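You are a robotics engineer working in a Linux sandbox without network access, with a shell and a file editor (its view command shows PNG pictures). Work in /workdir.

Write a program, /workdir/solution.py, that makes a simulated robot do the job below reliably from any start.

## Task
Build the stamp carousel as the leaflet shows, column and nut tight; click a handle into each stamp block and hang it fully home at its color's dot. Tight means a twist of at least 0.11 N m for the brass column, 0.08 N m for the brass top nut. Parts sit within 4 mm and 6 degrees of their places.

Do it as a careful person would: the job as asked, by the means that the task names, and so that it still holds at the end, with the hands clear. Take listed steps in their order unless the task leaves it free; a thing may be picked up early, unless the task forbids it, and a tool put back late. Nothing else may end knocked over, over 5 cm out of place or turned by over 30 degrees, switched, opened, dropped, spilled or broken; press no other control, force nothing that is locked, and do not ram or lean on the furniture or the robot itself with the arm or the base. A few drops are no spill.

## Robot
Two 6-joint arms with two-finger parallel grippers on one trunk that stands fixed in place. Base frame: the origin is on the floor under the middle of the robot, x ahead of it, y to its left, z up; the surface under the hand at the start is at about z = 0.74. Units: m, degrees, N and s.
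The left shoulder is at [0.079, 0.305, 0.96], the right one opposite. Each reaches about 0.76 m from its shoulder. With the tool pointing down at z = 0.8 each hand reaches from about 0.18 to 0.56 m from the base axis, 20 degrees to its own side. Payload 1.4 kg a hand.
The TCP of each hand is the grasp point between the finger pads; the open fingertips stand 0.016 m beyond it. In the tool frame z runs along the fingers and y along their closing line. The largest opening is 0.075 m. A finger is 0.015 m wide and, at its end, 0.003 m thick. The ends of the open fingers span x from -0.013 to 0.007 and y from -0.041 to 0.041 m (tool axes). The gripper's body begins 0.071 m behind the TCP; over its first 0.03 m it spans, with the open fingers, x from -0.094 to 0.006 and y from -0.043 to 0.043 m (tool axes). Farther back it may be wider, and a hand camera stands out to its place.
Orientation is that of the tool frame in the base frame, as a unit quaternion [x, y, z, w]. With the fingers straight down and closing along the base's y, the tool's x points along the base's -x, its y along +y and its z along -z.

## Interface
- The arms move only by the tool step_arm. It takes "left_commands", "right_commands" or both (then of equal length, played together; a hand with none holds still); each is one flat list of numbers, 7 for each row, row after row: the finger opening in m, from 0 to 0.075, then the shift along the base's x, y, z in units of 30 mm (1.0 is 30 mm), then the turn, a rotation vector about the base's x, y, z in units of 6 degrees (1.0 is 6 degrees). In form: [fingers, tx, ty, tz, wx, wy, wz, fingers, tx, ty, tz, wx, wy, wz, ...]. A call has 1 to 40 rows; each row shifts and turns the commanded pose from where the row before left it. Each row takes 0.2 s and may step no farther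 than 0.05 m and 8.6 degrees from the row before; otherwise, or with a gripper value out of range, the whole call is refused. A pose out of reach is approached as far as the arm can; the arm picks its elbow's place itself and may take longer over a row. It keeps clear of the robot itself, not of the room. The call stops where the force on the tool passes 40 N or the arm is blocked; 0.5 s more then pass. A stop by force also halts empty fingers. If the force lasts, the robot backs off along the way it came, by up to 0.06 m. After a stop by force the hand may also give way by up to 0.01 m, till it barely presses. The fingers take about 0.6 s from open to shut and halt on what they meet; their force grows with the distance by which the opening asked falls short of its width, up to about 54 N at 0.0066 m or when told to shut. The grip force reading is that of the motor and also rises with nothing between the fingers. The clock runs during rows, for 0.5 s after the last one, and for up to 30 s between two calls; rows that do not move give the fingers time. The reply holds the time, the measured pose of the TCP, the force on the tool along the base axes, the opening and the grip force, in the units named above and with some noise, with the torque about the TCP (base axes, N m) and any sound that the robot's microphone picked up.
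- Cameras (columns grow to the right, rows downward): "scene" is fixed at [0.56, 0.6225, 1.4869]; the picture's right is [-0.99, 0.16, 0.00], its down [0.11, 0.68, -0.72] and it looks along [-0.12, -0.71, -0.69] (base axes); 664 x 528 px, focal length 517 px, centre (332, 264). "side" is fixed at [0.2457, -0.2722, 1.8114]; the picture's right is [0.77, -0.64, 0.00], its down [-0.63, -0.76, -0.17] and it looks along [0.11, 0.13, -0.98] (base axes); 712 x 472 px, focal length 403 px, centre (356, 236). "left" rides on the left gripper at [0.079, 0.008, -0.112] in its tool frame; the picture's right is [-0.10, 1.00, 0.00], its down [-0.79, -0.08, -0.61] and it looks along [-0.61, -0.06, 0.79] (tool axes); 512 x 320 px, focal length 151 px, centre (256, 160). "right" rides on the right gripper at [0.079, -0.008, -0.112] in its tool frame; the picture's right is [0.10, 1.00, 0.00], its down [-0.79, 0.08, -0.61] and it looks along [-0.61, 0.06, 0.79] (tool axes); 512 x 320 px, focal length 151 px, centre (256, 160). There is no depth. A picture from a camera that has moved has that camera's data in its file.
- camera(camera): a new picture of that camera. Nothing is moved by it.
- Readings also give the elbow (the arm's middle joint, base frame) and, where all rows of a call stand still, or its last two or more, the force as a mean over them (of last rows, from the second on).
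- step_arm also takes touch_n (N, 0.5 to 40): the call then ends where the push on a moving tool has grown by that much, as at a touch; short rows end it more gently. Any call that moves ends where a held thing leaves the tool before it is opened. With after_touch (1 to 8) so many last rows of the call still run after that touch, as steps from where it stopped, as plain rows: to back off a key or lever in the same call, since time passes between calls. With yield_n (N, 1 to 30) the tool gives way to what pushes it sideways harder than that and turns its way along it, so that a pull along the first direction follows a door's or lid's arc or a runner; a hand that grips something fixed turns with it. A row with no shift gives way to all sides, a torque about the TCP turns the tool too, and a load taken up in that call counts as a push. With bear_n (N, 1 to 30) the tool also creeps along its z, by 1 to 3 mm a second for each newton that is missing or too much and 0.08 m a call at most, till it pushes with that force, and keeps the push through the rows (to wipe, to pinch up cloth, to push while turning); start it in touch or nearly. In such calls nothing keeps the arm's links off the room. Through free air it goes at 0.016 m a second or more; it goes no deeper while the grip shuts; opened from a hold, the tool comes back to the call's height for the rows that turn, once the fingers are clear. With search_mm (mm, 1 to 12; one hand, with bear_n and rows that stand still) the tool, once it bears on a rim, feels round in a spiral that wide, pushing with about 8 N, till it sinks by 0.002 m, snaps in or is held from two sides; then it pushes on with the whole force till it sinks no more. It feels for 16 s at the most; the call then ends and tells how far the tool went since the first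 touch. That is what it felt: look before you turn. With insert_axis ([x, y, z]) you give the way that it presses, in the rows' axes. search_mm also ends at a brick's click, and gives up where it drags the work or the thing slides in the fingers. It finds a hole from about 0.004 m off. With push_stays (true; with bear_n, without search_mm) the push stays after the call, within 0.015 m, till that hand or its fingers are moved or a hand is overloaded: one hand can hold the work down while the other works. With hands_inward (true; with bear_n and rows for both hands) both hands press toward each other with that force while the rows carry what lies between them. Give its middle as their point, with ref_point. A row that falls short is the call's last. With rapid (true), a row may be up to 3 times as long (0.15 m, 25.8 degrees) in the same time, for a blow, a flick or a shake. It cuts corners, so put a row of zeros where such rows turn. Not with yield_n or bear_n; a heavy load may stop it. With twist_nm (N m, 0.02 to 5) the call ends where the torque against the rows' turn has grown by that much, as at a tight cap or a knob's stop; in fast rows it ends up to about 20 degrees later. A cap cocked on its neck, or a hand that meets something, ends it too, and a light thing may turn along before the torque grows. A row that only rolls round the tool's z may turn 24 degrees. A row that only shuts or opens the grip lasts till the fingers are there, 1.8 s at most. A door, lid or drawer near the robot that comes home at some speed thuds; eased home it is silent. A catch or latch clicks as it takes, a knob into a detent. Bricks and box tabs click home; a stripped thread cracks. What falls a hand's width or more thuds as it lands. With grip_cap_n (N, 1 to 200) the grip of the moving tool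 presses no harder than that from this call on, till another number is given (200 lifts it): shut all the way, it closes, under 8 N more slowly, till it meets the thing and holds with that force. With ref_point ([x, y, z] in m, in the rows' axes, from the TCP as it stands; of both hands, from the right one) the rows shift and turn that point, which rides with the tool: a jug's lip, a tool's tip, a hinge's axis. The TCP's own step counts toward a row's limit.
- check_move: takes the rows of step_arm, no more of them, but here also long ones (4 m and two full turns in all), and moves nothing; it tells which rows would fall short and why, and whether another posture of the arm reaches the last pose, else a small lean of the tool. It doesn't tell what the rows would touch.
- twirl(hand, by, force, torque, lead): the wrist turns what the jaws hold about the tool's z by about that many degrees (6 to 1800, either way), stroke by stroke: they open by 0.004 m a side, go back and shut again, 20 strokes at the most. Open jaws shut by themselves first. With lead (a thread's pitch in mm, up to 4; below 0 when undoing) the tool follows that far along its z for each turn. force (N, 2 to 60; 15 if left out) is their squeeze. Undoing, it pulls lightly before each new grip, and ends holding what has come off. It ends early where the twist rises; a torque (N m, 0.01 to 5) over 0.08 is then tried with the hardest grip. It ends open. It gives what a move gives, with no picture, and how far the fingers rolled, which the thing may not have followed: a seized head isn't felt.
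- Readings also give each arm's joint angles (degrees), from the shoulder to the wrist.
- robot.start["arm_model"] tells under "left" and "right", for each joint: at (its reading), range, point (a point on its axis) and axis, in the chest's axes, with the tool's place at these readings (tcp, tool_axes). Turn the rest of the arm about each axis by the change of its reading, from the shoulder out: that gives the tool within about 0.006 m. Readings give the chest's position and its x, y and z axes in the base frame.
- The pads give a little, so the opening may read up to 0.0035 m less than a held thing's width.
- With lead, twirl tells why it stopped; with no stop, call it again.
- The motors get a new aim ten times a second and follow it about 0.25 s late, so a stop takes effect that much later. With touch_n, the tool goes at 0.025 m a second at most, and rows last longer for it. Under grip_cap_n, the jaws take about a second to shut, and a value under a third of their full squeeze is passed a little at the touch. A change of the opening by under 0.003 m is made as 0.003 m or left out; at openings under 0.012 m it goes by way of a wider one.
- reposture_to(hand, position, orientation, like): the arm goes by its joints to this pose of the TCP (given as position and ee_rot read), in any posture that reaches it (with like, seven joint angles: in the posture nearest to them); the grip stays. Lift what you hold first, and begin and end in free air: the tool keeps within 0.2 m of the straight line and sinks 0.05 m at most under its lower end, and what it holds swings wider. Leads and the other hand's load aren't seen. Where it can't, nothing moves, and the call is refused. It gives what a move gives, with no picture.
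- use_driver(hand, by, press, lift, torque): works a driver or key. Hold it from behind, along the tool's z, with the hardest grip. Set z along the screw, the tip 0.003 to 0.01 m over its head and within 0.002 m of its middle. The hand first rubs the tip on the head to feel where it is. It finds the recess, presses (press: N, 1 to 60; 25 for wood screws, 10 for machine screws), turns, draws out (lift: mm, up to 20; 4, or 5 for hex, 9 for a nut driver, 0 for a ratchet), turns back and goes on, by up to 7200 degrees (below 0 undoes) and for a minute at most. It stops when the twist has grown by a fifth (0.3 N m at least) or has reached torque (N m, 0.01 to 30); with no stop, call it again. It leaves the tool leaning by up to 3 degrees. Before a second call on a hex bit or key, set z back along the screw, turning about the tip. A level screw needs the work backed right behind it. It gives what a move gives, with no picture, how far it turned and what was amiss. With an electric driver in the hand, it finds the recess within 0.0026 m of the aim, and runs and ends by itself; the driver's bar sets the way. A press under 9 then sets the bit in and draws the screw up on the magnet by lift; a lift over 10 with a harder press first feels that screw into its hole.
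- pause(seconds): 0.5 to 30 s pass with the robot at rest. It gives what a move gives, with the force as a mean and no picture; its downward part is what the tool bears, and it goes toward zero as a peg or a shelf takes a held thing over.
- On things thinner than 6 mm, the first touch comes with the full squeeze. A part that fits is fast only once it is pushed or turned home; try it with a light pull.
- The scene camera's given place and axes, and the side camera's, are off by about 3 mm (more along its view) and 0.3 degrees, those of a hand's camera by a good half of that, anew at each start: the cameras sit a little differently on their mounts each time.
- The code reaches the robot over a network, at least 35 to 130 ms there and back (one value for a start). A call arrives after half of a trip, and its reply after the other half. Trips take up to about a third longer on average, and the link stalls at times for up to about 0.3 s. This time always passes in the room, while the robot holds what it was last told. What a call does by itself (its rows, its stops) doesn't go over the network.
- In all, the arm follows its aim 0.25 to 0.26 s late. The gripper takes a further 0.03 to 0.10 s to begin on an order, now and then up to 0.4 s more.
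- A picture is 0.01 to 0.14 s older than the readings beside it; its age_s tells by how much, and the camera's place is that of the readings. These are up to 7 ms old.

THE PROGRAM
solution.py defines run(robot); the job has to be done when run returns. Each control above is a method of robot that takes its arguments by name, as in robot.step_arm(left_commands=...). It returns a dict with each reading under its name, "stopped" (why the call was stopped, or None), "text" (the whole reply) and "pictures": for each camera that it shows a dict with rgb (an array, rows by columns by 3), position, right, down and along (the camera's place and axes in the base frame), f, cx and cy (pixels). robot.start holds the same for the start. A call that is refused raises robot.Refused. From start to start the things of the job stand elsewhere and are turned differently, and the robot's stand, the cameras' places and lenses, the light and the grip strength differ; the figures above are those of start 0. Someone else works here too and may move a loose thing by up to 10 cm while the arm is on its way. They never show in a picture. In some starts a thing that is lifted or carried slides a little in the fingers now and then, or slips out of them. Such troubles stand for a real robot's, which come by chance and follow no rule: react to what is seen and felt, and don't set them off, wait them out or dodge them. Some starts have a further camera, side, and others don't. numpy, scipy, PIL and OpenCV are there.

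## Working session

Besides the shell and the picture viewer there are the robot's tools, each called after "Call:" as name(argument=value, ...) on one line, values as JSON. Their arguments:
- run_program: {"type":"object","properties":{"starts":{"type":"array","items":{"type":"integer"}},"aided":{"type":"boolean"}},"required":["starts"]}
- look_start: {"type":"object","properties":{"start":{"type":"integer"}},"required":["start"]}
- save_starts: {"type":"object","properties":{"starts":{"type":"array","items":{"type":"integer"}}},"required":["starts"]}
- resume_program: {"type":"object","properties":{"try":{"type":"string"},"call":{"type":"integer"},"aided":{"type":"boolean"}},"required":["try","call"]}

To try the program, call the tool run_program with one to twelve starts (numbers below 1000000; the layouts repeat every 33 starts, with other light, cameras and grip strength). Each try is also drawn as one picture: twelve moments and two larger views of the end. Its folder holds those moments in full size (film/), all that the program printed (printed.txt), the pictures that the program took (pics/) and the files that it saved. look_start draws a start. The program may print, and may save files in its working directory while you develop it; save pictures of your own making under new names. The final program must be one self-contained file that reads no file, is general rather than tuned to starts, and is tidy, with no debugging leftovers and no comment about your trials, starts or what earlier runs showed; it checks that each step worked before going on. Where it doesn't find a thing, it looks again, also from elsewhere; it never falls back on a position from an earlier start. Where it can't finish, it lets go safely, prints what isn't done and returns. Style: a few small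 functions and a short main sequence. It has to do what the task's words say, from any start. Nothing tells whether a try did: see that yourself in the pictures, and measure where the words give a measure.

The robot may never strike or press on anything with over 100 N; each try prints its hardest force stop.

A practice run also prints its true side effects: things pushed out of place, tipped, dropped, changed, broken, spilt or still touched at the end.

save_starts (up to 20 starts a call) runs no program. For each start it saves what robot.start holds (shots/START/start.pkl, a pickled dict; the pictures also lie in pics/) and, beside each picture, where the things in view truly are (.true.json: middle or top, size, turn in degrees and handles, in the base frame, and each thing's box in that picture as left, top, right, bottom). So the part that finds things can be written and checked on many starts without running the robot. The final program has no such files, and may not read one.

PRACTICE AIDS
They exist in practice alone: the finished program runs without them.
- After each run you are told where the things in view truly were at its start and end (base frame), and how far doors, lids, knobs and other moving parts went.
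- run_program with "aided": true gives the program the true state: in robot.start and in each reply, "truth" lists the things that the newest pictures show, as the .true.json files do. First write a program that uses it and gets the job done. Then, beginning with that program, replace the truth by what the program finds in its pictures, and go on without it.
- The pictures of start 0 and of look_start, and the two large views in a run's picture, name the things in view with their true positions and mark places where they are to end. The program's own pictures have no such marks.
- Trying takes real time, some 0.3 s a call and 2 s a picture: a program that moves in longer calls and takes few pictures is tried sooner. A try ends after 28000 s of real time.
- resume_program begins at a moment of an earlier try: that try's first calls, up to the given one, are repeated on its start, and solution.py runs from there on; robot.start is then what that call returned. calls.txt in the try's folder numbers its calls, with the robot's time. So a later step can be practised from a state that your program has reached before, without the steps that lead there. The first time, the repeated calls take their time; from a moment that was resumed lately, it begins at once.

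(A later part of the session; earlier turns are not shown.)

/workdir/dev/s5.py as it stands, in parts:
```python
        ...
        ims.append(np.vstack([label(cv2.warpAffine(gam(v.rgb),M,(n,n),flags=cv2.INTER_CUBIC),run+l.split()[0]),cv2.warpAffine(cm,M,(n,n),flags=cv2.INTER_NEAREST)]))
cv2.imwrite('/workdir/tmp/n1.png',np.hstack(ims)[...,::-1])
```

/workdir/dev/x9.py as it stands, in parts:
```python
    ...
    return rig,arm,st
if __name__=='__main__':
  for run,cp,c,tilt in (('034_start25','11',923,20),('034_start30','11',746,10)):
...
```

Call:
run_program(starts=[200,201,202,203,204,205,206,207,208,209,210,211])

```text
start 200: the program ran to its end; ended at 1684 s after 943 calls; force stops 0; side effects: none; picture: runs/036_start200/film.png
truly, at the start (base frame, m): carousel foot middle [0.357, 0.062, 0.755], turned -9.0 degrees; slotted wheel middle [0.636, -0.382, 0.751], turned 163.0 degrees; red stamp block middle [0.689, 0.219, 0.75], turned 23.0 degrees; orange stamp block middle [0.445, 0.345, 0.75], turned 27.0 degrees; yellow stamp block middle [0.652, -0.035, 0.75], turned -171.0 degrees; green stamp block middle [0.582, 0.221, 0.75], turned -100.0 degrees; blue stamp block middle [0.483, 0.192, 0.75], turned 42.0 degrees; purple stamp block middle [0.498, 0.273, 0.75], turned 12.0 degrees; brass column middle [0.617, 0.082, 0.754], turned 48.0 degrees; brass top nut middle [0.563, -0.17, 0.752], turned -144.0 degrees; stamp handle middle [0.518, 0.035, 0.752], turned 75.0 degrees; stamp handle middle [0.341, -0.219, 0.752], turned 177.0 degrees; stamp handle middle [0.392, -0.265, 0.774], turned -90.0 degrees; stamp handle middle [0.561, -0.044, 0.752], turned 121.0 degrees; stamp handle middle [0.448, -0.21, 0.774],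 turned -90.0 degrees; stamp handle middle [0.465, -0.348, 0.752], turned 94.0 degrees
truly, at the end (base frame, m): carousel foot middle [0.408, 0.144, 0.755], turned -32.0 degrees; slotted wheel middle [0.408, 0.145, 0.856], turned -142.0 degrees; red stamp block middle [0.375, 0.189, 0.809], turned -67.0 degrees; orange stamp block middle [0.43, 0.195, 0.809], turned 12.0 degrees; yellow stamp block middle [0.462, 0.152, 0.809], turned -116.0 degrees; green stamp block middle [0.441, 0.101, 0.809], turned -108.0 degrees; blue stamp block middle [0.386, 0.095, 0.809], turned 46.0 degrees; purple stamp block middle [0.353, 0.137, 0.809], turned 10.0 degrees; brass column middle [0.408, 0.144, 0.819], turned 166.0 degrees; brass top nut middle [0.408, 0.144, 0.88], turned -146.0 degrees; stamp handle middle [0.386, 0.094, 0.841], turned -111.0 degrees; stamp handle middle [0.353, 0.137, 0.841], turned -174.0 degrees; stamp handle middle [0.441, 0.101, 0.841], turned -62.0 degrees; stamp handle middle [0.462, 0.152, 0.841], turned -112.0 degrees; stamp handle middle [0.375, 0.189, 0.841], turned -128.0 degrees; stamp handle middle [0.43, 0.195, 0.841], turned 166.0 degrees
Trouble: the right arm stopped: stopped in row 7 (right hand): the held thing left the tool; the commanded pose is now the measured one

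start 201: the program ran to its end; ended at 2209 s after 1240 calls; force stops 0; side effects: none; picture: runs/036_start201/film.png
truly, at the start (base frame, m): carousel foot middle [0.453, -0.177, 0.755], turned 78.0 degrees; slotted wheel middle [0.598, -0.613, 0.751], turned 107.0 degrees; red stamp block middle [0.616, 0.015, 0.75], turned 79.0 degrees; orange stamp block middle [0.493, 0.085, 0.75], turned 122.0 degrees; yellow stamp block middle [0.656, -0.099, 0.75], turned -62.0 degrees; green stamp block middle [0.52, -0.012, 0.75], turned -107.0 degrees; blue stamp block middle [0.422, 0.005, 0.75], turned 49.0 degrees; purple stamp block middle [0.672, 0.177, 0.75], turned -141.0 degrees; brass column middle [0.687, -0.217, 0.754], turned -133.0 degrees; brass top nut middle [0.454, -0.566, 0.752], turned 51.0 degrees; stamp handle middle [0.324, -0.241, 0.752], turned 97.0 degrees; stamp handle middle [0.351, -0.339, 0.751], turned 160.0 degrees; stamp handle middle [0.335, -0.427, 0.752], turned 98.0 degrees; stamp handle middle [0.538, -0.375, 0.752], turned -28.0 degrees; stamp handle middle [0.448, -0.41, 0.774], turned -90.0 degrees; stamp handle middle [0.372, -0.498, 0.752], turned -20.0 degrees
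truly, at the end (base frame, m): carousel foot middle [0.406, -0.131, 0.755], turned 79.0 degrees; slotted wheel middle [0.405, -0.131, 0.856], turned -167.0 degrees; red stamp block middle [0.393, -0.077, 0.809], turned -1.0 degrees; orange stamp block middle [0.447, -0.092, 0.809], turned 147.0 degrees; yellow stamp block middle [0.458, -0.148, 0.809], turned -101.0 degrees; green stamp block middle [0.417, -0.184, 0.809], turned -36.0 degrees; blue stamp block middle [0.365, -0.167, 0.809], turned -38.0 degrees; purple stamp block middle [0.353, -0.114, 0.809], turned -24.0 degrees; brass column middle [0.406, -0.131, 0.819], turned -8.0 degrees; brass top nut middle [0.406, -0.131, 0.88], turned -153.0 degrees; stamp handle middle [0.365, -0.167, 0.841], turned -152.0 degrees; stamp handle middle [0.353, -0.114, 0.841], turned -29.0 degrees; stamp handle middle [0.417, -0.184, 0.841], turned 176.0 degrees; stamp handle middle [0.447, -0.092, 0.841], turned -91.0 degrees; stamp handle middle [0.393, -0.077, 0.841], turned -63.0 degrees; stamp handle middle [0.458, -0.148, 0.841], turned -56.0 degrees
Trouble: the handle does not go in
Trouble: the handle does not go in

start 202: the program ran to its end; ended at 2113 s after 1131 calls; force stops 0; side effects: none; picture: runs/036_start202/film.png
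truly, at the start (base frame, m): carousel foot middle [0.362, -0.016, 0.755], turned -92.0 degrees; slotted wheel middle [0.619, -0.354, 0.751], turned 78.0 degrees; red stamp block middle [0.521, 0.199, 0.75], turned -159.0 degrees; orange stamp block middle [0.401, 0.33, 0.75], turned -80.0 degrees; yellow stamp block middle [0.496, 0.066, 0.75], turned 21.0 degrees; green stamp block middle [0.358, 0.1, 0.75], turned -141.0 degrees; blue stamp block middle [0.313, 0.195, 0.75], turned 167.0 degrees; purple stamp block middle [0.474, 0.324, 0.75], turned 25.0 degrees; brass column middle [0.51, -0.034, 0.754], turned -65.0 degrees; brass top nut middle [0.484, -0.504, 0.752], turned 24.0 degrees; stamp handle middle [0.289, -0.138, 0.752], turned 96.0 degrees; stamp handle middle [0.298, -0.256, 0.755], turned 173.0 degrees; stamp handle middle [0.395, -0.411, 0.752], turned -86.0 degrees; stamp handle middle [0.403, -0.115, 0.752], turned -175.0 degrees; stamp handle middle [0.398, -0.26, 0.774], turned -90.0 degrees; stamp handle middle [0.409, -0.351, 0.751], turned -46.0 degrees
truly, at the end (base frame, m): carousel foot middle [0.396, 0.147, 0.755], turned -77.0 degrees; slotted wheel middle [0.396, 0.148, 0.856], turned 137.0 degrees; red stamp block middle [0.433, 0.189, 0.809], turned 101.0 degrees; orange stamp block middle [0.449, 0.135, 0.809], turned 0.0 degrees; yellow stamp block middle [0.41, 0.095, 0.809], turned 88.0 degrees; green stamp block middle [0.358, 0.108, 0.809], turned -134.0 degrees; blue stamp block middle [0.342, 0.16, 0.809], turned 114.0 degrees; purple stamp block middle [0.379, 0.2, 0.809], turned 41.0 degrees; brass column middle [0.396, 0.147, 0.819], turned -78.0 degrees; brass top nut middle [0.396, 0.147, 0.88], turned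 173.0 degrees; stamp handle middle [0.379, 0.2, 0.841], turned -102.0 degrees; stamp handle middle [0.358, 0.108, 0.841], turned 129.0 degrees; stamp handle middle [0.433, 0.189, 0.841], turned 149.0 degrees; stamp handle middle [0.449, 0.135, 0.841], turned -38.0 degrees; stamp handle middle [0.342, 0.16, 0.841], turned -66.0 degrees; stamp handle middle [0.41, 0.095, 0.841], turned -119.0 degrees
Trouble: the green block is not where it should be
Trouble: the handle does not go in

start 203: the program ran to its end; ended at 1923 s after 1012 calls; force stops 0; side effects: none; picture: runs/036_start203/film.png
truly, at the start (base frame, m): carousel foot middle [0.562, -0.007, 0.755], turned -88.0 degrees; slotted wheel middle [0.598, -0.322, 0.751], turned -114.0 degrees; red stamp block middle [0.623, 0.165, 0.75], turned 104.0 degrees; orange stamp block middle [0.51, 0.362, 0.75], turned 61.0 degrees; yellow stamp block middle [0.511, 0.097, 0.75], turned -15.0 degrees; green stamp block middle [0.401, 0.096, 0.75], turned -166.0 degrees; blue stamp block middle [0.537, 0.171, 0.75], turned 108.0 degrees; purple stamp block middle [0.517, 0.274, 0.75], turned -130.0 degrees; brass column middle [0.584, -0.155, 0.754], turned 178.0 degrees; brass top nut middle [0.51, -0.489, 0.752], turned 125.0 degrees; stamp handle middle [0.416, -0.056, 0.752], turned -11.0 degrees; stamp handle middle [0.328, -0.249, 0.752], turned 22.0 degrees; stamp handle middle [0.397, -0.394, 0.752], turned 165.0 degrees; stamp handle middle [0.448, -0.205, 0.774], turned -90.0 degrees; stamp handle middle [0.448, -0.26, 0.774], turned -90.0 degrees; stamp handle middle [0.464, -0.4, 0.752], turned -95.0 degrees
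truly, at the end (base frame, m): carousel foot middle [0.411, 0.168, 0.755], turned -73.0 degrees; slotted wheel middle [0.411, 0.167, 0.856], turned -71.0 degrees; red stamp block middle [0.359, 0.149, 0.809], turned 155.0 degrees; orange stamp block middle [0.369, 0.202, 0.809], turned 61.0 degrees; yellow stamp block middle [0.422, 0.221, 0.809], turned 176.0 degrees; green stamp block middle [0.463, 0.184, 0.809], turned -76.0 degrees; blue stamp block middle [0.453, 0.131, 0.809], turned 19.0 degrees; purple stamp block middle [0.4, 0.114, 0.809], turned 151.0 degrees; brass column middle [0.411, 0.168, 0.819], turned -172.0 degrees; brass top nut middle [0.411, 0.168, 0.88], turned -108.0 degrees; stamp handle middle [0.369, 0.202, 0.841], turned -79.0 degrees; stamp handle middle [0.422, 0.221, 0.841], turned 26.0 degrees; stamp handle middle [0.463, 0.184, 0.841], turned -95.0 degrees; stamp handle middle [0.453, 0.131, 0.841], turned -69.0 degrees; stamp handle middle [0.359, 0.149, 0.841], turned 44.0 degrees; stamp handle middle [0.4, 0.114, 0.841], turned -85.0 degrees
Trouble: the right arm stopped: stopped in row 7 (right hand): the held thing left the tool; the commanded pose is now the measured one
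Trouble: the right hand missed its hold
Trouble: the handle does not click into the yellow block

start 204: the program ran to its end; ended at 3070 s after 1689 calls; force stops 0; side effects: none; picture: runs/036_start204/film.png
truly, at the start (base frame, m): carousel foot middle [0.625, -0.121, 0.755], turned -79.0 degrees; slotted wheel middle [0.735, -0.414, 0.751], turned -65.0 degrees; red stamp block middle [0.658, 0.04, 0.75], turned 118.0 degrees; orange stamp block middle [0.404, 0.221, 0.75], turned -4.0 degrees; yellow stamp block middle [0.474, -0.071, 0.75], turned 98.0 degrees; green stamp block middle [0.486, 0.034, 0.75], turned 146.0 degrees; blue stamp block middle [0.574, 0.129, 0.75], turned -135.0 degrees; purple stamp block middle [0.635, 0.257, 0.75], turned -152.0 degrees; brass column middle [0.445, -0.165, 0.753], turned 111.0 degrees; brass top nut middle [0.518, -0.602, 0.752], turned -113.0 degrees; stamp handle middle [0.406, -0.053, 0.752], turned -58.0 degrees; stamp handle middle [0.394, -0.257, 0.752], turned 71.0 degrees; stamp handle middle [0.365, -0.394, 0.752], turned 127.0 degrees; stamp handle middle [0.514, -0.105, 0.751], turned 174.0 degrees; stamp handle middle [0.521, -0.309, 0.774], turned -86.0 degrees; stamp handle middle [0.525, -0.363, 0.774], turned -86.0 degrees
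truly, at the end (base frame, m): carousel foot middle [0.425, 0.149, 0.755], turned -115.0 degrees; slotted wheel middle [0.425, 0.149, 0.856], turned 22.0 degrees; red stamp block middle [0.444, 0.098, 0.809], turned 111.0 degrees; orange stamp block middle [0.39, 0.107, 0.809], turned -71.0 degrees; yellow stamp block middle [0.37, 0.157, 0.809], turned 8.0 degrees; green stamp block middle [0.406, 0.2, 0.809], turned 56.0 degrees; blue stamp block middle [0.459, 0.192, 0.809], turned -22.0 degrees; purple stamp block middle [0.479, 0.142, 0.809], turned -117.0 degrees; brass column middle [0.425, 0.149, 0.819], turned 103.0 degrees; brass top nut middle [0.425, 0.149, 0.88], turned -39.0 degrees; stamp handle middle [0.459, 0.192, 0.841], turned -167.0 degrees; stamp handle middle [0.406, 0.2, 0.841], turned -166.0 degrees; stamp handle middle [0.39, 0.107, 0.841], turned -76.0 degrees; stamp handle middle [0.37, 0.157, 0.841], turned -62.0 degrees; stamp handle middle [0.479, 0.142, 0.841], turned -34.0 degrees; stamp handle middle [0.444, 0.098, 0.841], turned -21.0 degrees
Trouble: the right hand missed its hold
Trouble: the right arm stopped: stopped in row 6 (right hand): the arm was blocked; the commanded pose is now the measured one
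Trouble: the foot is not where it should be
Trouble: the right arm stopped: stopped in row 6 (right hand): the arm was blocked; the commanded pose is now the measured one
Trouble: the wheel is not where it should be
Trouble: the left arm stopped: stopped in row 5 (left hand): the held thing left the tool; the commanded pose is now the measured one
Trouble: the right arm stopped: stopped in row 12 (right hand): the held thing left the tool; the commanded pose is now the measured one
Trouble: the handle does not go in
Trouble: the handle does not go in

start 205: the program ran to its end; ended at 2014 s after 1059 calls; force stops 0; side effects: none; picture: runs/036_start205/film.png
truly, at the start (base frame, m): carousel foot middle [0.538, -0.235, 0.755], turned -28.0 degrees; slotted wheel middle [0.644, -0.423, 0.751], turned 92.0 degrees; red stamp block middle [0.44, 0.085, 0.75], turned -19.0 degrees; orange stamp block middle [0.426, 0.207, 0.75], turned -105.0 degrees; yellow stamp block middle [0.526, -0.018, 0.75], turned 130.0 degrees; green stamp block middle [0.507, 0.064, 0.75], turned 175.0 degrees; blue stamp block middle [0.356, 0.128, 0.75], turned 22.0 degrees; purple stamp block middle [0.583, 0.213, 0.75], turned 48.0 degrees; brass column middle [0.473, -0.103, 0.754], turned -2.0 degrees; brass top nut middle [0.498, -0.51, 0.752], turned 58.0 degrees; stamp handle middle [0.282, -0.318, 0.752], turned 19.0 degrees; stamp handle middle [0.302, -0.366, 0.752], turned -177.0 degrees; stamp handle middle [0.298, -0.412, 0.752], turned 35.0 degrees; stamp handle middle [0.402, -0.247, 0.755], turned 106.0 degrees; stamp handle middle [0.402, -0.349, 0.774], turned -91.0 degrees; stamp handle middle [0.484, -0.371, 0.752], turned -139.0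 degrees
truly, at the end (base frame, m): carousel foot middle [0.411, 0.145, 0.755], turned 3.0 degrees; slotted wheel middle [0.41, 0.146, 0.856], turned 164.0 degrees; red stamp block middle [0.425, 0.198, 0.809], turned -19.0 degrees; orange stamp block middle [0.464, 0.158, 0.809], turned -174.0 degrees; yellow stamp block middle [0.449, 0.107, 0.809], turned 75.0 degrees; green stamp block middle [0.394, 0.093, 0.809], turned 133.0 degrees; blue stamp block middle [0.357, 0.133, 0.809], turned 36.0 degrees; purple stamp block middle [0.373, 0.186, 0.809], turned -98.0 degrees; brass column middle [0.411, 0.145, 0.819], turned -43.0 degrees; brass top nut middle [0.411, 0.145, 0.88], turned 174.0 degrees; stamp handle middle [0.425, 0.198, 0.841], turned -133.0 degrees; stamp handle middle [0.394, 0.093, 0.841], turned 1.0 degrees; stamp handle middle [0.357, 0.133, 0.841], turned 83.0 degrees; stamp handle middle [0.449, 0.107, 0.841], turned 81.0 degrees; stamp handle middle [0.373, 0.186, 0.841], turned 156.0 degrees; stamp handle middle [0.464, 0.159, 0.841], turned 99.0 degrees
Trouble: the wheel is not where it should be
Trouble: the green block is not where it should be
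Trouble: the right hand missed its hold

start 206: the program ran to its end; ended at 1709 s after 941 calls; force stops 0; side effects: none; picture: runs/036_start206/film.png
truly, at the start (base frame, m): carousel foot middle [0.62, -0.117, 0.755], turned 3.0 degrees; slotted wheel middle [0.596, -0.318, 0.751], turned -164.0 degrees; red stamp block middle [0.624, 0.092, 0.75], turned 95.0 degrees; orange stamp block middle [0.371, 0.295, 0.75], turned 51.0 degrees; yellow stamp block middle [0.536, 0.057, 0.75], turned 66.0 degrees; green stamp block middle [0.421, 0.047, 0.75], turned -125.0 degrees; blue stamp block middle [0.502, 0.277, 0.75], turned -78.0 degrees; purple stamp block middle [0.633, 0.269, 0.75], turned -91.0 degrees; brass column middle [0.406, -0.081, 0.754], turned -2.0 degrees; brass top nut middle [0.509, -0.467, 0.752], turned 122.0 degrees; stamp handle middle [0.379, -0.16, 0.752], turned 123.0 degrees; stamp handle middle [0.327, -0.29, 0.752], turned -54.0 degrees; stamp handle middle [0.395, -0.372, 0.774], turned -90.0 degrees; stamp handle middle [0.461, -0.168, 0.752], turned 143.0 degrees; stamp handle middle [0.451, -0.317, 0.774], turned -90.0 degrees; stamp handle middle [0.468, -0.437, 0.751], turned -172.0 degrees
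truly, at the end (base frame, m): carousel foot middle [0.408, 0.175, 0.755], turned 35.0 degrees; slotted wheel middle [0.407, 0.174, 0.856], turned -98.0 degrees; red stamp block middle [0.353, 0.181, 0.809], turned 71.0 degrees; orange stamp block middle [0.387, 0.225, 0.809], turned 41.0 degrees; yellow stamp block middle [0.44, 0.218, 0.809], turned 116.0 degrees; green stamp block middle [0.461, 0.167, 0.809], turned -139.0 degrees; blue stamp block middle [0.429, 0.124, 0.809], turned -123.0 degrees; purple stamp block middle [0.372, 0.131, 0.809], turned -110.0 degrees; brass column middle [0.408, 0.175, 0.819], turned 164.0 degrees; brass top nut middle [0.408, 0.175, 0.88], turned 57.0 degrees; stamp handle middle [0.461, 0.167, 0.841], turned -92.0 degrees; stamp handle middle [0.429, 0.124, 0.841], turned -159.0 degrees; stamp handle middle [0.353, 0.181, 0.841], turned -9.0 degrees; stamp handle middle [0.387, 0.225, 0.841], turned -147.0 degrees; stamp handle middle [0.372, 0.131, 0.841], turned -50.0 degrees; stamp handle middle [0.44, 0.218, 0.841], turned 59.0 degrees
Trouble: the wheel is not where it should be

start 207: the program ran to its end; ended at 1884 s after 1039 calls; force stops 0; side effects: none; picture: runs/036_start207/film.png
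truly, at the start (base frame, m): carousel foot middle [0.596, -0.186, 0.755], turned -82.0 degrees; slotted wheel middle [0.598, -0.458, 0.751], turned -2.0 degrees; red stamp block middle [0.507, 0.148, 0.75], turned 67.0 degrees; orange stamp block middle [0.336, 0.224, 0.75], turned 24.0 degrees; yellow stamp block middle [0.578, 0.046, 0.75], turned 68.0 degrees; green stamp block middle [0.413, 0.007, 0.75], turned -110.0 degrees; blue stamp block middle [0.347, 0.057, 0.75], turned -31.0 degrees; purple stamp block middle [0.485, 0.059, 0.75], turned -9.0 degrees; brass column middle [0.342, -0.125, 0.754], turned -30.0 degrees; brass top nut middle [0.453, -0.529, 0.752], turned -116.0 degrees; stamp handle middle [0.315, -0.21, 0.752], turned 16.0 degrees; stamp handle middle [0.281, -0.381, 0.752], turned 169.0 degrees; stamp handle middle [0.315, -0.49, 0.752], turned 54.0 degrees; stamp handle middle [0.522, -0.336, 0.752], turned 32.0 degrees; stamp handle middle [0.423, -0.244, 0.752], turned -101.0 degrees; stamp handle middle [0.468, -0.434, 0.752], turned 160.0 degrees
truly, at the end (base frame, m): carousel foot middle [0.383, 0.18, 0.755], turned -49.0 degrees; slotted wheel middle [0.383, 0.181, 0.856], turned 114.0 degrees; red stamp block middle [0.433, 0.204, 0.809], turned 9.0 degrees; orange stamp block middle [0.427, 0.148, 0.809], turned -38.0 degrees; yellow stamp block middle [0.376, 0.126, 0.809], turned 54.0 degrees; green stamp block middle [0.333, 0.158, 0.809], turned -80.0 degrees; blue stamp block middle [0.339, 0.213, 0.809], turned -15.0 degrees; purple stamp block middle [0.389, 0.235, 0.809], turned 106.0 degrees; brass column middle [0.383, 0.18, 0.819], turned -173.0 degrees; brass top nut middle [0.383, 0.18, 0.88], turned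 40.0 degrees; stamp handle middle [0.433, 0.204, 0.841], turned 168.0 degrees; stamp handle middle [0.333, 0.158, 0.841], turned -118.0 degrees; stamp handle middle [0.376, 0.126, 0.841], turned 42.0 degrees; stamp handle middle [0.389, 0.235, 0.841], turned -121.0 degrees; stamp handle middle [0.339, 0.213, 0.841], turned 177.0 degrees; stamp handle middle [0.427, 0.148, 0.841], turned 159.0 degrees
Trouble: the handle does not go in

start 208: the program ran to its end; ended at 2227 s after 1096 calls; force stops 0; side effects: none; picture: runs/036_start208/film.png
truly, at the start (base frame, m): carousel foot middle [0.505, 0.276, 0.755], turned 171.0 degrees; slotted wheel middle [0.581, -0.11, 0.751], turned 125.0 degrees; red stamp block middle [0.463, 0.428, 0.75], turned 179.0 degrees; orange stamp block middle [0.286, 0.518, 0.75], turned -116.0 degrees; yellow stamp block middle [0.555, 0.395, 0.75], turned -135.0 degrees; green stamp block middle [0.346, 0.216, 0.75], turned -166.0 degrees; blue stamp block middle [0.318, 0.359, 0.75], turned -123.0 degrees; purple stamp block middle [0.43, 0.619, 0.75], turned 76.0 degrees; brass column middle [0.426, -0.047, 0.754], turned 43.0 degrees; brass top nut middle [0.36, -0.26, 0.752], turned 52.0 degrees; stamp handle middle [0.246, 0.08, 0.774], turned -84.0 degrees; stamp handle middle [0.251, 0.026, 0.774], turned -84.0 degrees; stamp handle middle [0.312, -0.127, 0.752], turned 27.0 degrees; stamp handle middle [0.393, 0.054, 0.752], turned 120.0 degrees; stamp handle middle [0.307, 0.031, 0.774], turned -84.0 degrees; stamp handle middle [0.41, -0.164, 0.752], turned -71.0 degrees
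truly, at the end (base frame, m): carousel foot middle [0.406, 0.176, 0.755], turned 146.0 degrees; slotted wheel middle [0.406, 0.176, 0.856], turned -173.0 degrees; red stamp block middle [0.399, 0.239, 0.81], turned -45.0 degrees; orange stamp block middle [0.454, 0.211, 0.81], turned -145.0 degrees; yellow stamp block middle [0.496, 0.107, 0.75], turned -145.0 degrees; green stamp block middle [0.413, 0.12, 0.81], turned 46.0 degrees; blue stamp block middle [0.355, 0.136, 0.81], turned -110.0 degrees; purple stamp block middle [0.284, 0.155, 0.75], turned 74.0 degrees; brass column middle [0.406, 0.176, 0.819], turned -39.0 degrees; brass top nut middle [0.406, 0.176, 0.88], turned 172.0 degrees; stamp handle middle [0.352, 0.282, 0.751], turned 4.0 degrees; stamp handle middle [0.399, 0.239, 0.841], turned 124.0 degrees; stamp handle middle [0.355, 0.136, 0.841], turned 111.0 degrees; stamp handle middle [0.496, 0.107, 0.782], turned -97.0 degrees; stamp handle middle [0.454, 0.211, 0.841], turned -17.0 degrees; stamp handle middle [0.413, 0.12, 0.841], turned 173.0 degrees
Trouble: the left arm stopped: stopped in row 6 (left hand): the held thing left the tool; the commanded pose is now the measured one
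Trouble: a handle came out of its block
Trouble: the purple stamp is not to be seen
Trouble: the wheel is not where it should be
Trouble: the wheel is not where it should be
Trouble: the orange stamp is not to be seen
Trouble: the wheel is not where it should be
Trouble: the orange stamp is not to be seen
Trouble: the red stamp is not to be seen
Not done: check the stamps

start 209: the program ran to its end; ended at 2224 s after 1233 calls; force stops 0; side effects: none; picture: runs/036_start209/film.png
truly, at the start (base frame, m): carousel foot middle [0.398, -0.054, 0.755], turned 148.0 degrees; slotted wheel middle [0.575, -0.413, 0.751], turned -141.0 degrees; red stamp block middle [0.663, 0.062, 0.75], turned -157.0 degrees; orange stamp block middle [0.47, 0.291, 0.75], turned -18.0 degrees; yellow stamp block middle [0.456, 0.146, 0.75], turned 68.0 degrees; green stamp block middle [0.389, 0.069, 0.75], turned -91.0 degrees; blue stamp block middle [0.329, 0.185, 0.75], turned 30.0 degrees; purple stamp block middle [0.667, 0.231, 0.75], turned 170.0 degrees; brass column middle [0.564, -0.19, 0.754], turned -161.0 degrees; brass top nut middle [0.329, -0.518, 0.752], turned -160.0 degrees; stamp handle middle [0.307, -0.179, 0.752], turned -2.0 degrees; stamp handle middle [0.279, -0.272, 0.752], turned 84.0 degrees; stamp handle middle [0.294, -0.389, 0.752], turned 106.0 degrees; stamp handle middle [0.475, -0.267, 0.752], turned 27.0 degrees; stamp handle middle [0.398, -0.255, 0.774], turned -45.0 degrees; stamp handle middle [0.37, -0.449, 0.752], turned -147.0 degrees
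truly, at the end (base frame, m): carousel foot middle [0.442, 0.126, 0.755], turned -101.0 degrees; slotted wheel middle [0.441, 0.126, 0.856], turned -70.0 degrees; red stamp block middle [0.39, 0.108, 0.809], turned 119.0 degrees; orange stamp block middle [0.399, 0.161, 0.809], turned -60.0 degrees; yellow stamp block middle [0.362, -0.025, 0.75], turned -22.0 degrees; green stamp block middle [0.493, 0.145, 0.809], turned -102.0 degrees; blue stamp block middle [0.484, 0.09, 0.809], turned 62.0 degrees; purple stamp block middle [0.432, 0.072, 0.809], turned 68.0 degrees; brass column middle [0.442, 0.126, 0.819], turned -117.0 degrees; brass top nut middle [0.442, 0.126, 0.88], turned 5.0 degrees; stamp handle middle [0.432, 0.072, 0.841], turned -18.0 degrees; stamp handle middle [0.484, 0.09, 0.841], turned 169.0 degrees; stamp handle middle [0.493, 0.145, 0.841], turned -124.0 degrees; stamp handle middle [0.399, 0.161, 0.841], turned 7.0 degrees; stamp handle middle [0.39, 0.108, 0.841], turned -99.0 degrees; stamp handle middle [0.94, 0.065, 0.753], turned 39.0 degrees
Trouble: the handle does not go in
Trouble: the right arm stopped: stopped in row 2 (right hand): the held thing left the tool; the commanded pose is now the measured one
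Trouble: no hand can take the handle where it belongs
Trouble: no hand can take the handle where it belongs
Trouble: no hand can take the handle where it belongs
Trouble: no hand can take the handle where it belongs
Trouble: the handle is not to be seen
Trouble: the handle is not to be seen
Trouble: the handle is not to be seen
Not done: click a handle into the yellow block; hang the yellow stamp; check the stamps

start 210: the program ran to its end; ended at 1825 s after 979 calls; force stops 0; side effects: none; picture: runs/036_start210/film.png
truly, at the start (base frame, m): carousel foot middle [0.639, -0.102, 0.755], turned 81.0 degrees; slotted wheel middle [0.62, -0.452, 0.751], turned -76.0 degrees; red stamp block middle [0.737, 0.167, 0.75], turned -16.0 degrees; orange stamp block middle [0.489, 0.393, 0.75], turned 82.0 degrees; yellow stamp block middle [0.514, 0.06, 0.75], turned -75.0 degrees; green stamp block middle [0.516, -0.008, 0.75], turned -60.0 degrees; blue stamp block middle [0.395, 0.127, 0.75], turned -141.0 degrees; purple stamp block middle [0.741, 0.245, 0.75], turned -11.0 degrees; brass column middle [0.397, -0.009, 0.754], turned 59.0 degrees; brass top nut middle [0.622, -0.209, 0.752], turned -62.0 degrees; stamp handle middle [0.43, -0.111, 0.752], turned 32.0 degrees; stamp handle middle [0.392, -0.31, 0.774], turned -90.0 degrees; stamp handle middle [0.422, -0.469, 0.752], turned -172.0 degrees; stamp handle middle [0.548, -0.279, 0.752], turned 175.0 degrees; stamp handle middle [0.493, -0.321, 0.752], turned -2.0 degrees; stamp handle middle [0.49, -0.436, 0.752], turned -100.0 degrees
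truly, at the end (base frame, m): carousel foot middle [0.407, 0.139, 0.755], turned 84.0 degrees; slotted wheel middle [0.407, 0.139, 0.856], turned -5.0 degrees; red stamp block middle [0.402, 0.084, 0.809], turned -17.0 degrees; orange stamp block middle [0.358, 0.116, 0.809], turned 19.0 degrees; yellow stamp block middle [0.362, 0.17, 0.809], turned -50.0 degrees; green stamp block middle [0.411, 0.193, 0.809], turned -100.0 degrees; blue stamp block middle [0.458, 0.161, 0.809], turned -99.0 degrees; purple stamp block middle [0.452, 0.107, 0.809], turned -17.0 degrees; brass column middle [0.407, 0.139, 0.819], turned -124.0 degrees; brass top nut middle [0.407, 0.139, 0.88], turned -19.0 degrees; stamp handle middle [0.358, 0.116, 0.841], turned -164.0 degrees; stamp handle middle [0.402, 0.084, 0.841], turned -51.0 degrees; stamp handle middle [0.458, 0.161, 0.841], turned -46.0 degrees; stamp handle middle [0.452, 0.107, 0.841], turned -120.0 degrees; stamp handle middle [0.362, 0.17, 0.841], turned 10.0 degrees; stamp handle middle [0.411, 0.193, 0.841], turned 167.0 degrees
Trouble: the right arm stopped: stopped in row 6 (right hand): the arm was blocked; the commanded pose is now the measured one
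Trouble: the right hand missed its hold

start 211: the program ran to its end; ended at 1552 s after 844 calls; force stops 0; side effects: none; picture: runs/036_start211/film.png
truly, at the start (base frame, m): carousel foot middle [0.523, -0.024, 0.755], turned -60.0 degrees; slotted wheel middle [0.693, -0.221, 0.751], turned -93.0 degrees; red stamp block middle [0.58, 0.233, 0.75], turned -20.0 degrees; orange stamp block middle [0.366, 0.388, 0.75], turned 83.0 degrees; yellow stamp block middle [0.381, 0.072, 0.75], turned -95.0 degrees; green stamp block middle [0.495, 0.134, 0.75], turned -11.0 degrees; blue stamp block middle [0.486, 0.329, 0.75], turned -106.0 degrees; purple stamp block middle [0.363, 0.271, 0.75], turned -166.0 degrees; brass column middle [0.38, -0.031, 0.754], turned -117.0 degrees; brass top nut middle [0.527, -0.478, 0.752], turned -157.0 degrees; stamp handle middle [0.301, -0.06, 0.752], turned 97.0 degrees; stamp handle middle [0.261, -0.187, 0.752], turned 41.0 degrees; stamp handle middle [0.38, -0.384, 0.752], turned 165.0 degrees; stamp handle middle [0.487, -0.203, 0.752], turned -39.0 degrees; stamp handle middle [0.56, -0.267, 0.752], turned 49.0 degrees; stamp handle middle [0.47, -0.323, 0.751], turned 162.0 degrees
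truly, at the end (base frame, m): carousel foot middle [0.406, 0.143, 0.755], turned -60.0 degrees; slotted wheel middle [0.405, 0.142, 0.856], turned -29.0 degrees; red stamp block middle [0.378, 0.095, 0.809], turned -151.0 degrees; orange stamp block middle [0.35, 0.14, 0.809], turned 67.0 degrees; yellow stamp block middle [0.377, 0.189, 0.809], turned -112.0 degrees; green stamp block middle [0.431, 0.191, 0.809], turned 19.0 degrees; blue stamp block middle [0.46, 0.144, 0.809], turned -31.0 degrees; purple stamp block middle [0.433, 0.095, 0.809], turned 179.0 degrees; brass column middle [0.406, 0.143, 0.819], turned -3.0 degrees; brass top nut middle [0.406, 0.143, 0.88], turned 48.0 degrees; stamp handle middle [0.378, 0.095, 0.841], turned -135.0 degrees; stamp handle middle [0.46, 0.144, 0.841], turned -15.0 degrees; stamp handle middle [0.35, 0.14, 0.841], turned -174.0 degrees; stamp handle middle [0.433, 0.095, 0.841], turned -76.0 degrees; stamp handle middle [0.431, 0.191, 0.841], turned -137.0 degrees; stamp handle middle [0.377, 0.189, 0.841], turned 40.0 degrees
```

```bash
cd /workdir; ls runs/036_start208 | head; ls runs/036_start208/pics | wc -l; ls runs/036_start208/pics | tail -3; grep -n -i "pop\|left the tool\|thud\|snap" runs/036_start208/calls.txt | cut -c1-220 | head -20; sed -n 1,4p runs/036_start208/calls.txt | cut -c1-300
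```

```text
calls.txt
film
film.png
pics
printed.txt
solution.py
590
996_right.png
998_right.json
998_right.png
1 3.4 s step_arm
2 7.2 s step_arm
3 7.3 s camera
4 10.1 s step_arm
```

View /workdir/runs/036_start208/film.png

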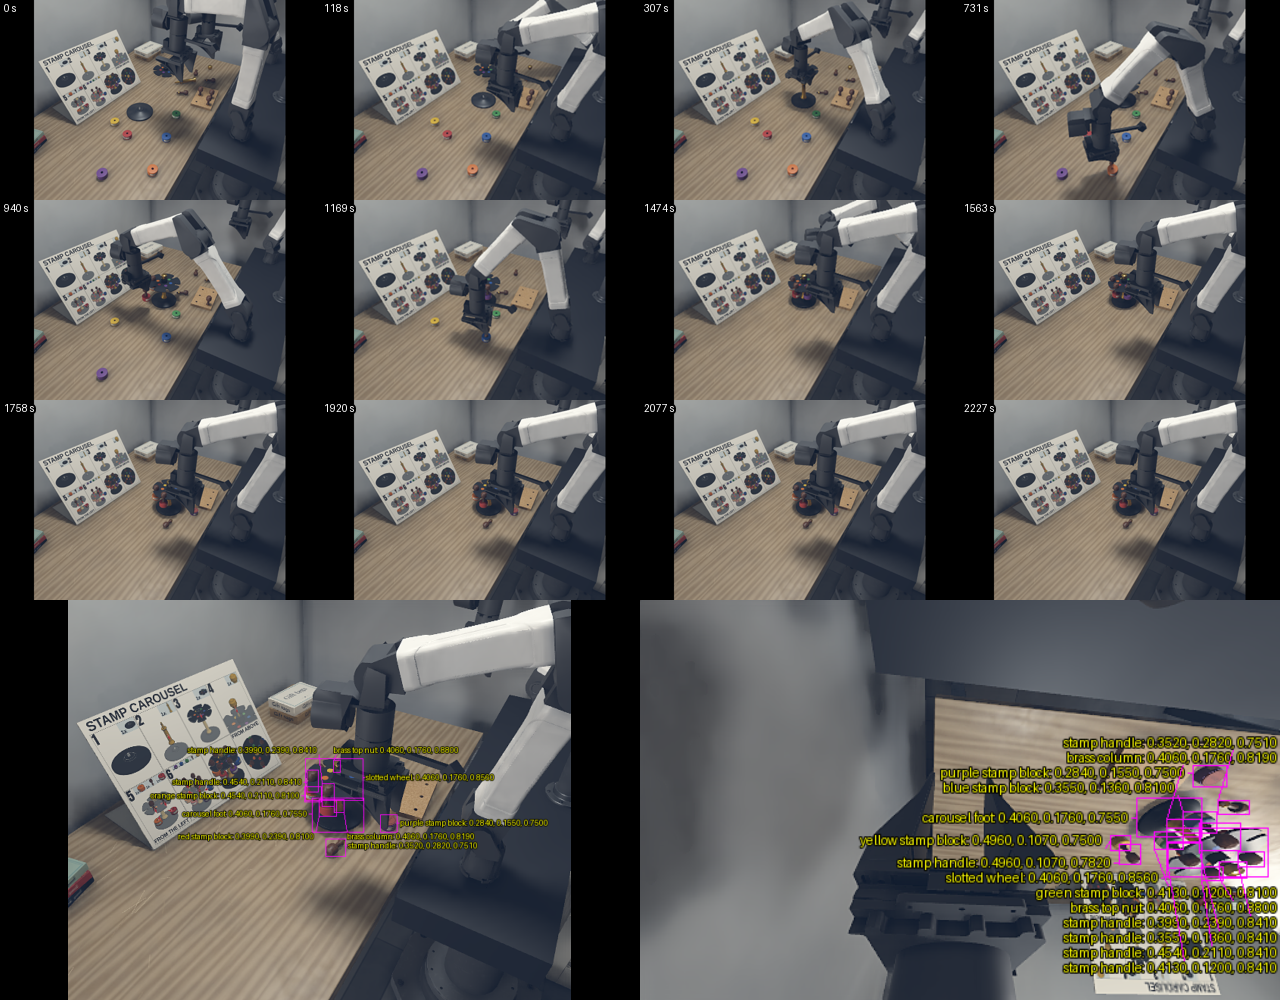

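```bash
cd /workdir; awk '$2>1395 && $2<1720' runs/036_start208/calls.txt | while read n t s c; do p=$(ls runs/036_start208/pics/$(printf %03d $n)_*.png 2>/dev/null | sed 's/.*_//;s/.png//'); echo -n "$n:$t:${p:-m} "; done; echo; cat runs/036_start208/pics/998_right.json | tr -d ' \n' | cut -c1-500
```

```text
724:1399.0:m 725:1399.1:m 726:1401.1:m 727:1401.2:m 728:1403.1:m 729:1404.1:m 730:1405.0:m 731:1407.2:m 732:1409.2:m 733:1409.4:m 734:1417.5:m 735:1424.1:left 736:1424.4:m 737:1424.7:left 738:1426.6:m 739:1427.7:m 740:1428.6:m 741:1428.7:left 742:1429.0:m 743:1431.0:m 744:1432.0:left 745:1433.0:scene 746:1434.0:m 747:1436.2:m 748:1438.9:left 749:1446.2:scene 750:1452.5:m 751:1454.1:m 752:1454.2:m 753:1456.5:m 754:1458.7:m 755:1459.8:m 756:1460.9:m 757:1461.9:m 758:1463.3:left 759:1464.7:scene 760:1465.8:m 761:1468.0:left 762:1470.8:m 763:1471.6:left 764:1473.6:m 765:1486.9:m 766:1491.6:m 767:1491.7:m 768:1493.9:m 769:1494.0:left 770:1495.8:m 771:1496.8:left 772:1498.8:m 773:1498.9:m 774:1504.7:m 775:1504.7:m 776:1505.0:left 777:1507.8:m 778:1508.7:m 779:1509.7:left 780:1510.7:m 781:1510.8:left 782:1511.1:m 783:1513.2:m 784:1514.2:m 785:1516.6:m 786:1517.6:m 787:1519.0:left 788:1520.0:m 789:1521.0:m 790:1523.0:right 791:1523.0:left 792:1523.5:m 793:1527.4:m 794:1529.5:m 795:1529.5:right 796:1532.5:left 797:1532.7:m 798:1536.4:m 799:1536.4:m 800:1540.1:m 801:1540.2:m 802:1546.0:m 803:1548.2:m 804:1548.2:m 805:1551.4:m 806:1551.5:right 807:1555.3:m 808:1555.4:m 809:1558.2:m 810:1558.3:m 811:1562.6:m 812:1562.7:m 813:1588.5:m 814:1588.6:m 815:1590.5:m 816:1590.6:m 817:1592.6:m 818:1593.5:m 819:1595.6:m 820:1595.6:m 821:1600.9:m 822:1602.7:left 823:1607.6:m 824:1607.7:left 825:1610.9:m 826:1612.2:m 827:1613.6:m 828:1614.6:left 829:1616.6:m 830:1619.7:left 831:1621.7:scene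 832:1621.8:m 833:1624.8:m 834:1624.9:m 835:1628.6:m 836:1628.7:left 837:1632.1:scene 838:1632.2:m 839:1642.3:m 840:1644.3:m 841:1644.4:m 842:1647.6:m 843:1647.7:m 844:1650.6:m 845:1650.6:m 846:1653.5:left 847:1653.6:scene 848:1663.8:m 849:1663.9:m 850:1681.8:left 851:1681.8:m 852:1684.9:left 853:1684.9:m 854:1688.3:left 855:1688.4:m 856:1691.3:left 857:1691.5:m 858:1701.4:m 859:1703.4:right 860:1703.5:m 861:1706.5:right 862:1706.6:m 863:1709.8:right 864:1709.9:m 865:1712.7:right 866:1712.7:m 867:1716.6:scene 868:1716.7:m 
{"position":[0.3186,-0.1678,0.996],"right":[-0.952,0.2892,-0.1008],"down":[0.1046,0.6164,0.7805],"along":[0.2879,0.7324,-0.617],"f":150.6,"cx":256.0,"cy":160.0,"age_s":0.121}
```

```bash
cd /workdir; cat > dev/pics.py <<'EOF'
"""pictures of a run without a log: python pics.py RUN t0 t1 [show calls...]"""
import sys,glob,os,json,numpy as np,cv2
def index(run):
    calls=[l.split() for l in open(f'/workdir/runs/{run}/calls.txt')]
    pics=sorted((p for p in glob.glob(f'/workdir/runs/{run}/pics/*.png') if not os.path.basename(p).startswith('000')),key=lambda p:int(os.path.basename(p).split('_')[0]))
    cams=[c for c in calls if c[3]=='camera']; assert len(cams)==len(pics),(len(cams),len(pics))
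    return calls,{int(c[0]):p for c,p in zip(cams,pics)}
if __name__=='__main__':
    run=sys.argv[1]; calls,P=index(run)
    if sys.argv[2]=='list':
        print(*['%s:%s%s'%(c[0],c[1].split('.')[0],':'+P[int(c[0])].split('_')[-1][0].upper() if int(c[0]) in P else '') for c in calls if float(sys.argv[3])<float(c[1])<float(sys.argv[4])])
    else:
        ims=[]; W=int(os.environ.get('W',420))
        for a in sys.argv[2:]:
            im=cv2.imread(P[int(a)]); im=np.uint8(255*(im/255)**0.7)
            if 'scene' in P[int(a)]:
                x,y,h=map(int,os.environ.get('SC','370,240,110').split(',')); im=im[y-h*5//8:y+h*5//8,x-h:x+h]
            elif os.environ.get('Z'): h=int(os.environ['Z']); im=im[160-h*5//8:160+h*5//8,256-h:256+h]
            im=cv2.resize(im,(W,W*5//8),interpolation=cv2.INTER_CUBIC); cv2.putText(im,a,(3,14),0,0.5,(0,255,255)); ims.append(im)
        n=int(os.environ.get('N',3)); ims+=[0*ims[0]]*(-len(ims)%n)
        cv2.imwrite('/workdir/tmp/n1.png',np.vstack([np.hstack(ims[i:i+n]) for i in range(0,len(ims),n)]))
EOF
python dev/pics.py 036_start208 list 1330 1725
```

```text
707:1344 708:1344:L 709:1346 710:1346:L 711:1348 712:1349 713:1350 714:1351 715:1353 716:1353:L 717:1361 718:1361:L 719:1363 720:1364 721:1365 722:1367 723:1367:L 724:1399 725:1399:L 726:1401 727:1401:L 728:1403 729:1404 730:1405 731:1407 732:1409 733:1409:L 734:1417 735:1424 736:1424:R 737:1424:L 738:1426 739:1427 740:1428 741:1428:R 742:1429:L 743:1431 744:1432 745:1433 746:1434 747:1436 748:1438 749:1446 750:1452 751:1454 752:1454:R 753:1456 754:1458 755:1459 756:1460 757:1461 758:1463 759:1464 760:1465 761:1468 762:1470 763:1471 764:1473 765:1486 766:1491 767:1491:L 768:1493 769:1494:L 770:1495 771:1496 772:1498 773:1498:L 774:1504 775:1504:L 776:1505:S 777:1507 778:1508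 779:1509 780:1510 781:1510:L 782:1511:S 783:1513 784:1514 785:1516 786:1517 787:1519 788:1520 789:1521 790:1523 791:1523:L 792:1523:S 793:1527 794:1529 795:1529:L 796:1532 797:1532:L 798:1536 799:1536:L 800:1540 801:1540:L 802:1546 803:1548 804:1548:R 805:1551 806:1551:R 807:1555 808:1555:R 809:1558 810:1558:R 811:1562 812:1562:S 813:1588 814:1588:L 815:1590 816:1590:L 817:1592 818:1593 819:1595 820:1595:L 821:1600 822:1602 823:1607 824:1607:L 825:1610 826:1612 827:1613 828:1614 829:1616 830:1619 831:1621 832:1621:L 833:1624 834:1624:L 835:1628 836:1628:L 837:1632 838:1632:L 839:1642 840:1644 841:1644:R 842:1647 843:1647:R 844:1650 845:1650:R 846:1653 847:1653:R 848:1663 849:1663:S 850:1681 851:1681:L 852:1684 853:1684:L 854:1688 855:1688:L 856:1691 857:1691:L 858:1701 859:1703 860:1703:R 861:1706 862:1706:R 863:1709 864:1709:R 865:1712 866:1712:R 867:1716 868:1716:S 869:1721 870:1721:L 871:1724 872:1724:L
```

```bash
cd /workdir; python dev/pics.py 036_start208 792 795 797 799 801 804 806 808 810 812 814 816 820 824 849
```

```text
(no output)
```

View /workdir/tmp/n1.png

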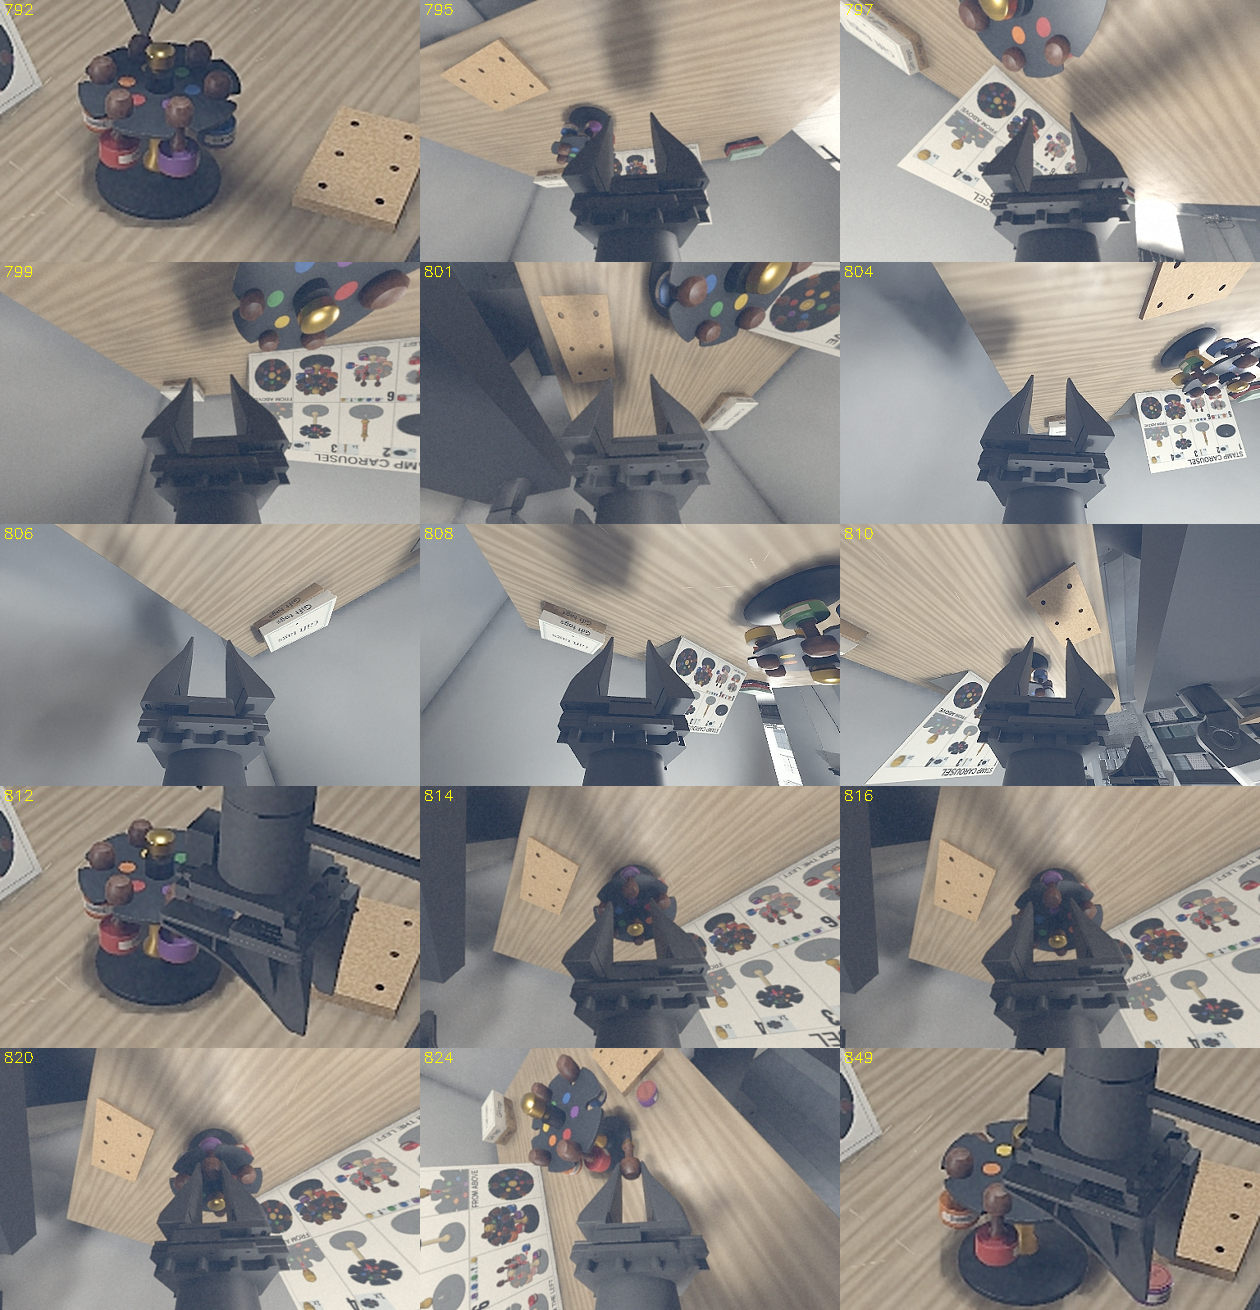

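```bash
cd /workdir; python dev/pics.py 036_start209 list 1480 1720
```

```text
864:1482 865:1482:R 866:1484 867:1484:R 868:1488 869:1488:R 870:1492 871:1492:S 872:1501 873:1501:R 874:1503 875:1504 876:1504:R 877:1506 878:1507 879:1508 880:1511 881:1513 882:1513:R 883:1524 884:1531 885:1531:L 886:1531:R 887:1533 888:1533:L 889:1534:R 890:1535 891:1536 892:1537 893:1539 894:1541 895:1545 896:1551 897:1552 898:1552:L 899:1555 900:1557 901:1558 902:1559 903:1560 904:1562 905:1563 906:1564 907:1565 908:1565 909:1566 910:1567 911:1569 912:1570 913:1571 914:1572 915:1573 916:1574 917:1575 918:1576 919:1577 920:1578 921:1579 922:1580 923:1581 924:1582 925:1584 926:1585 927:1587 928:1590 929:1591 930:1593 931:1600 932:1600:L 933:1603 934:1603:L 935:1605 936:1606 937:1607 938:1608 939:1609 940:1611 941:1611:L 942:1616 943:1616:L 944:1616:S 945:1619 946:1620 947:1620:L 948:1621:S 949:1623 950:1625 951:1626 952:1628 953:1629 954:1630 955:1631 956:1631:L 957:1632:S 958:1640 959:1640:L 960:1642 961:1642:L 962:1644 963:1645 964:1647 965:1647:L 966:1653 967:1653:L 968:1655 969:1656 970:1657 971:1659 972:1659:L 973:1668 974:1668:L 975:1670 976:1671 977:1671:L 978:1673 979:1674 980:1675 981:1677 982:1677:L 983:1682 984:1686 985:1686:R 986:1686:L 987:1689 988:1690 989:1690:R 990:1690:L 991:1692 992:1693 993:1694 994:1695 995:1696 996:1697 997:1698 998:1700 999:1702 1000:1705 1001:1708 1002:1710 1003:1710:R 1004:1712 1005:1715 1006:1716 1007:1717 1008:1718 1009:1719
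```

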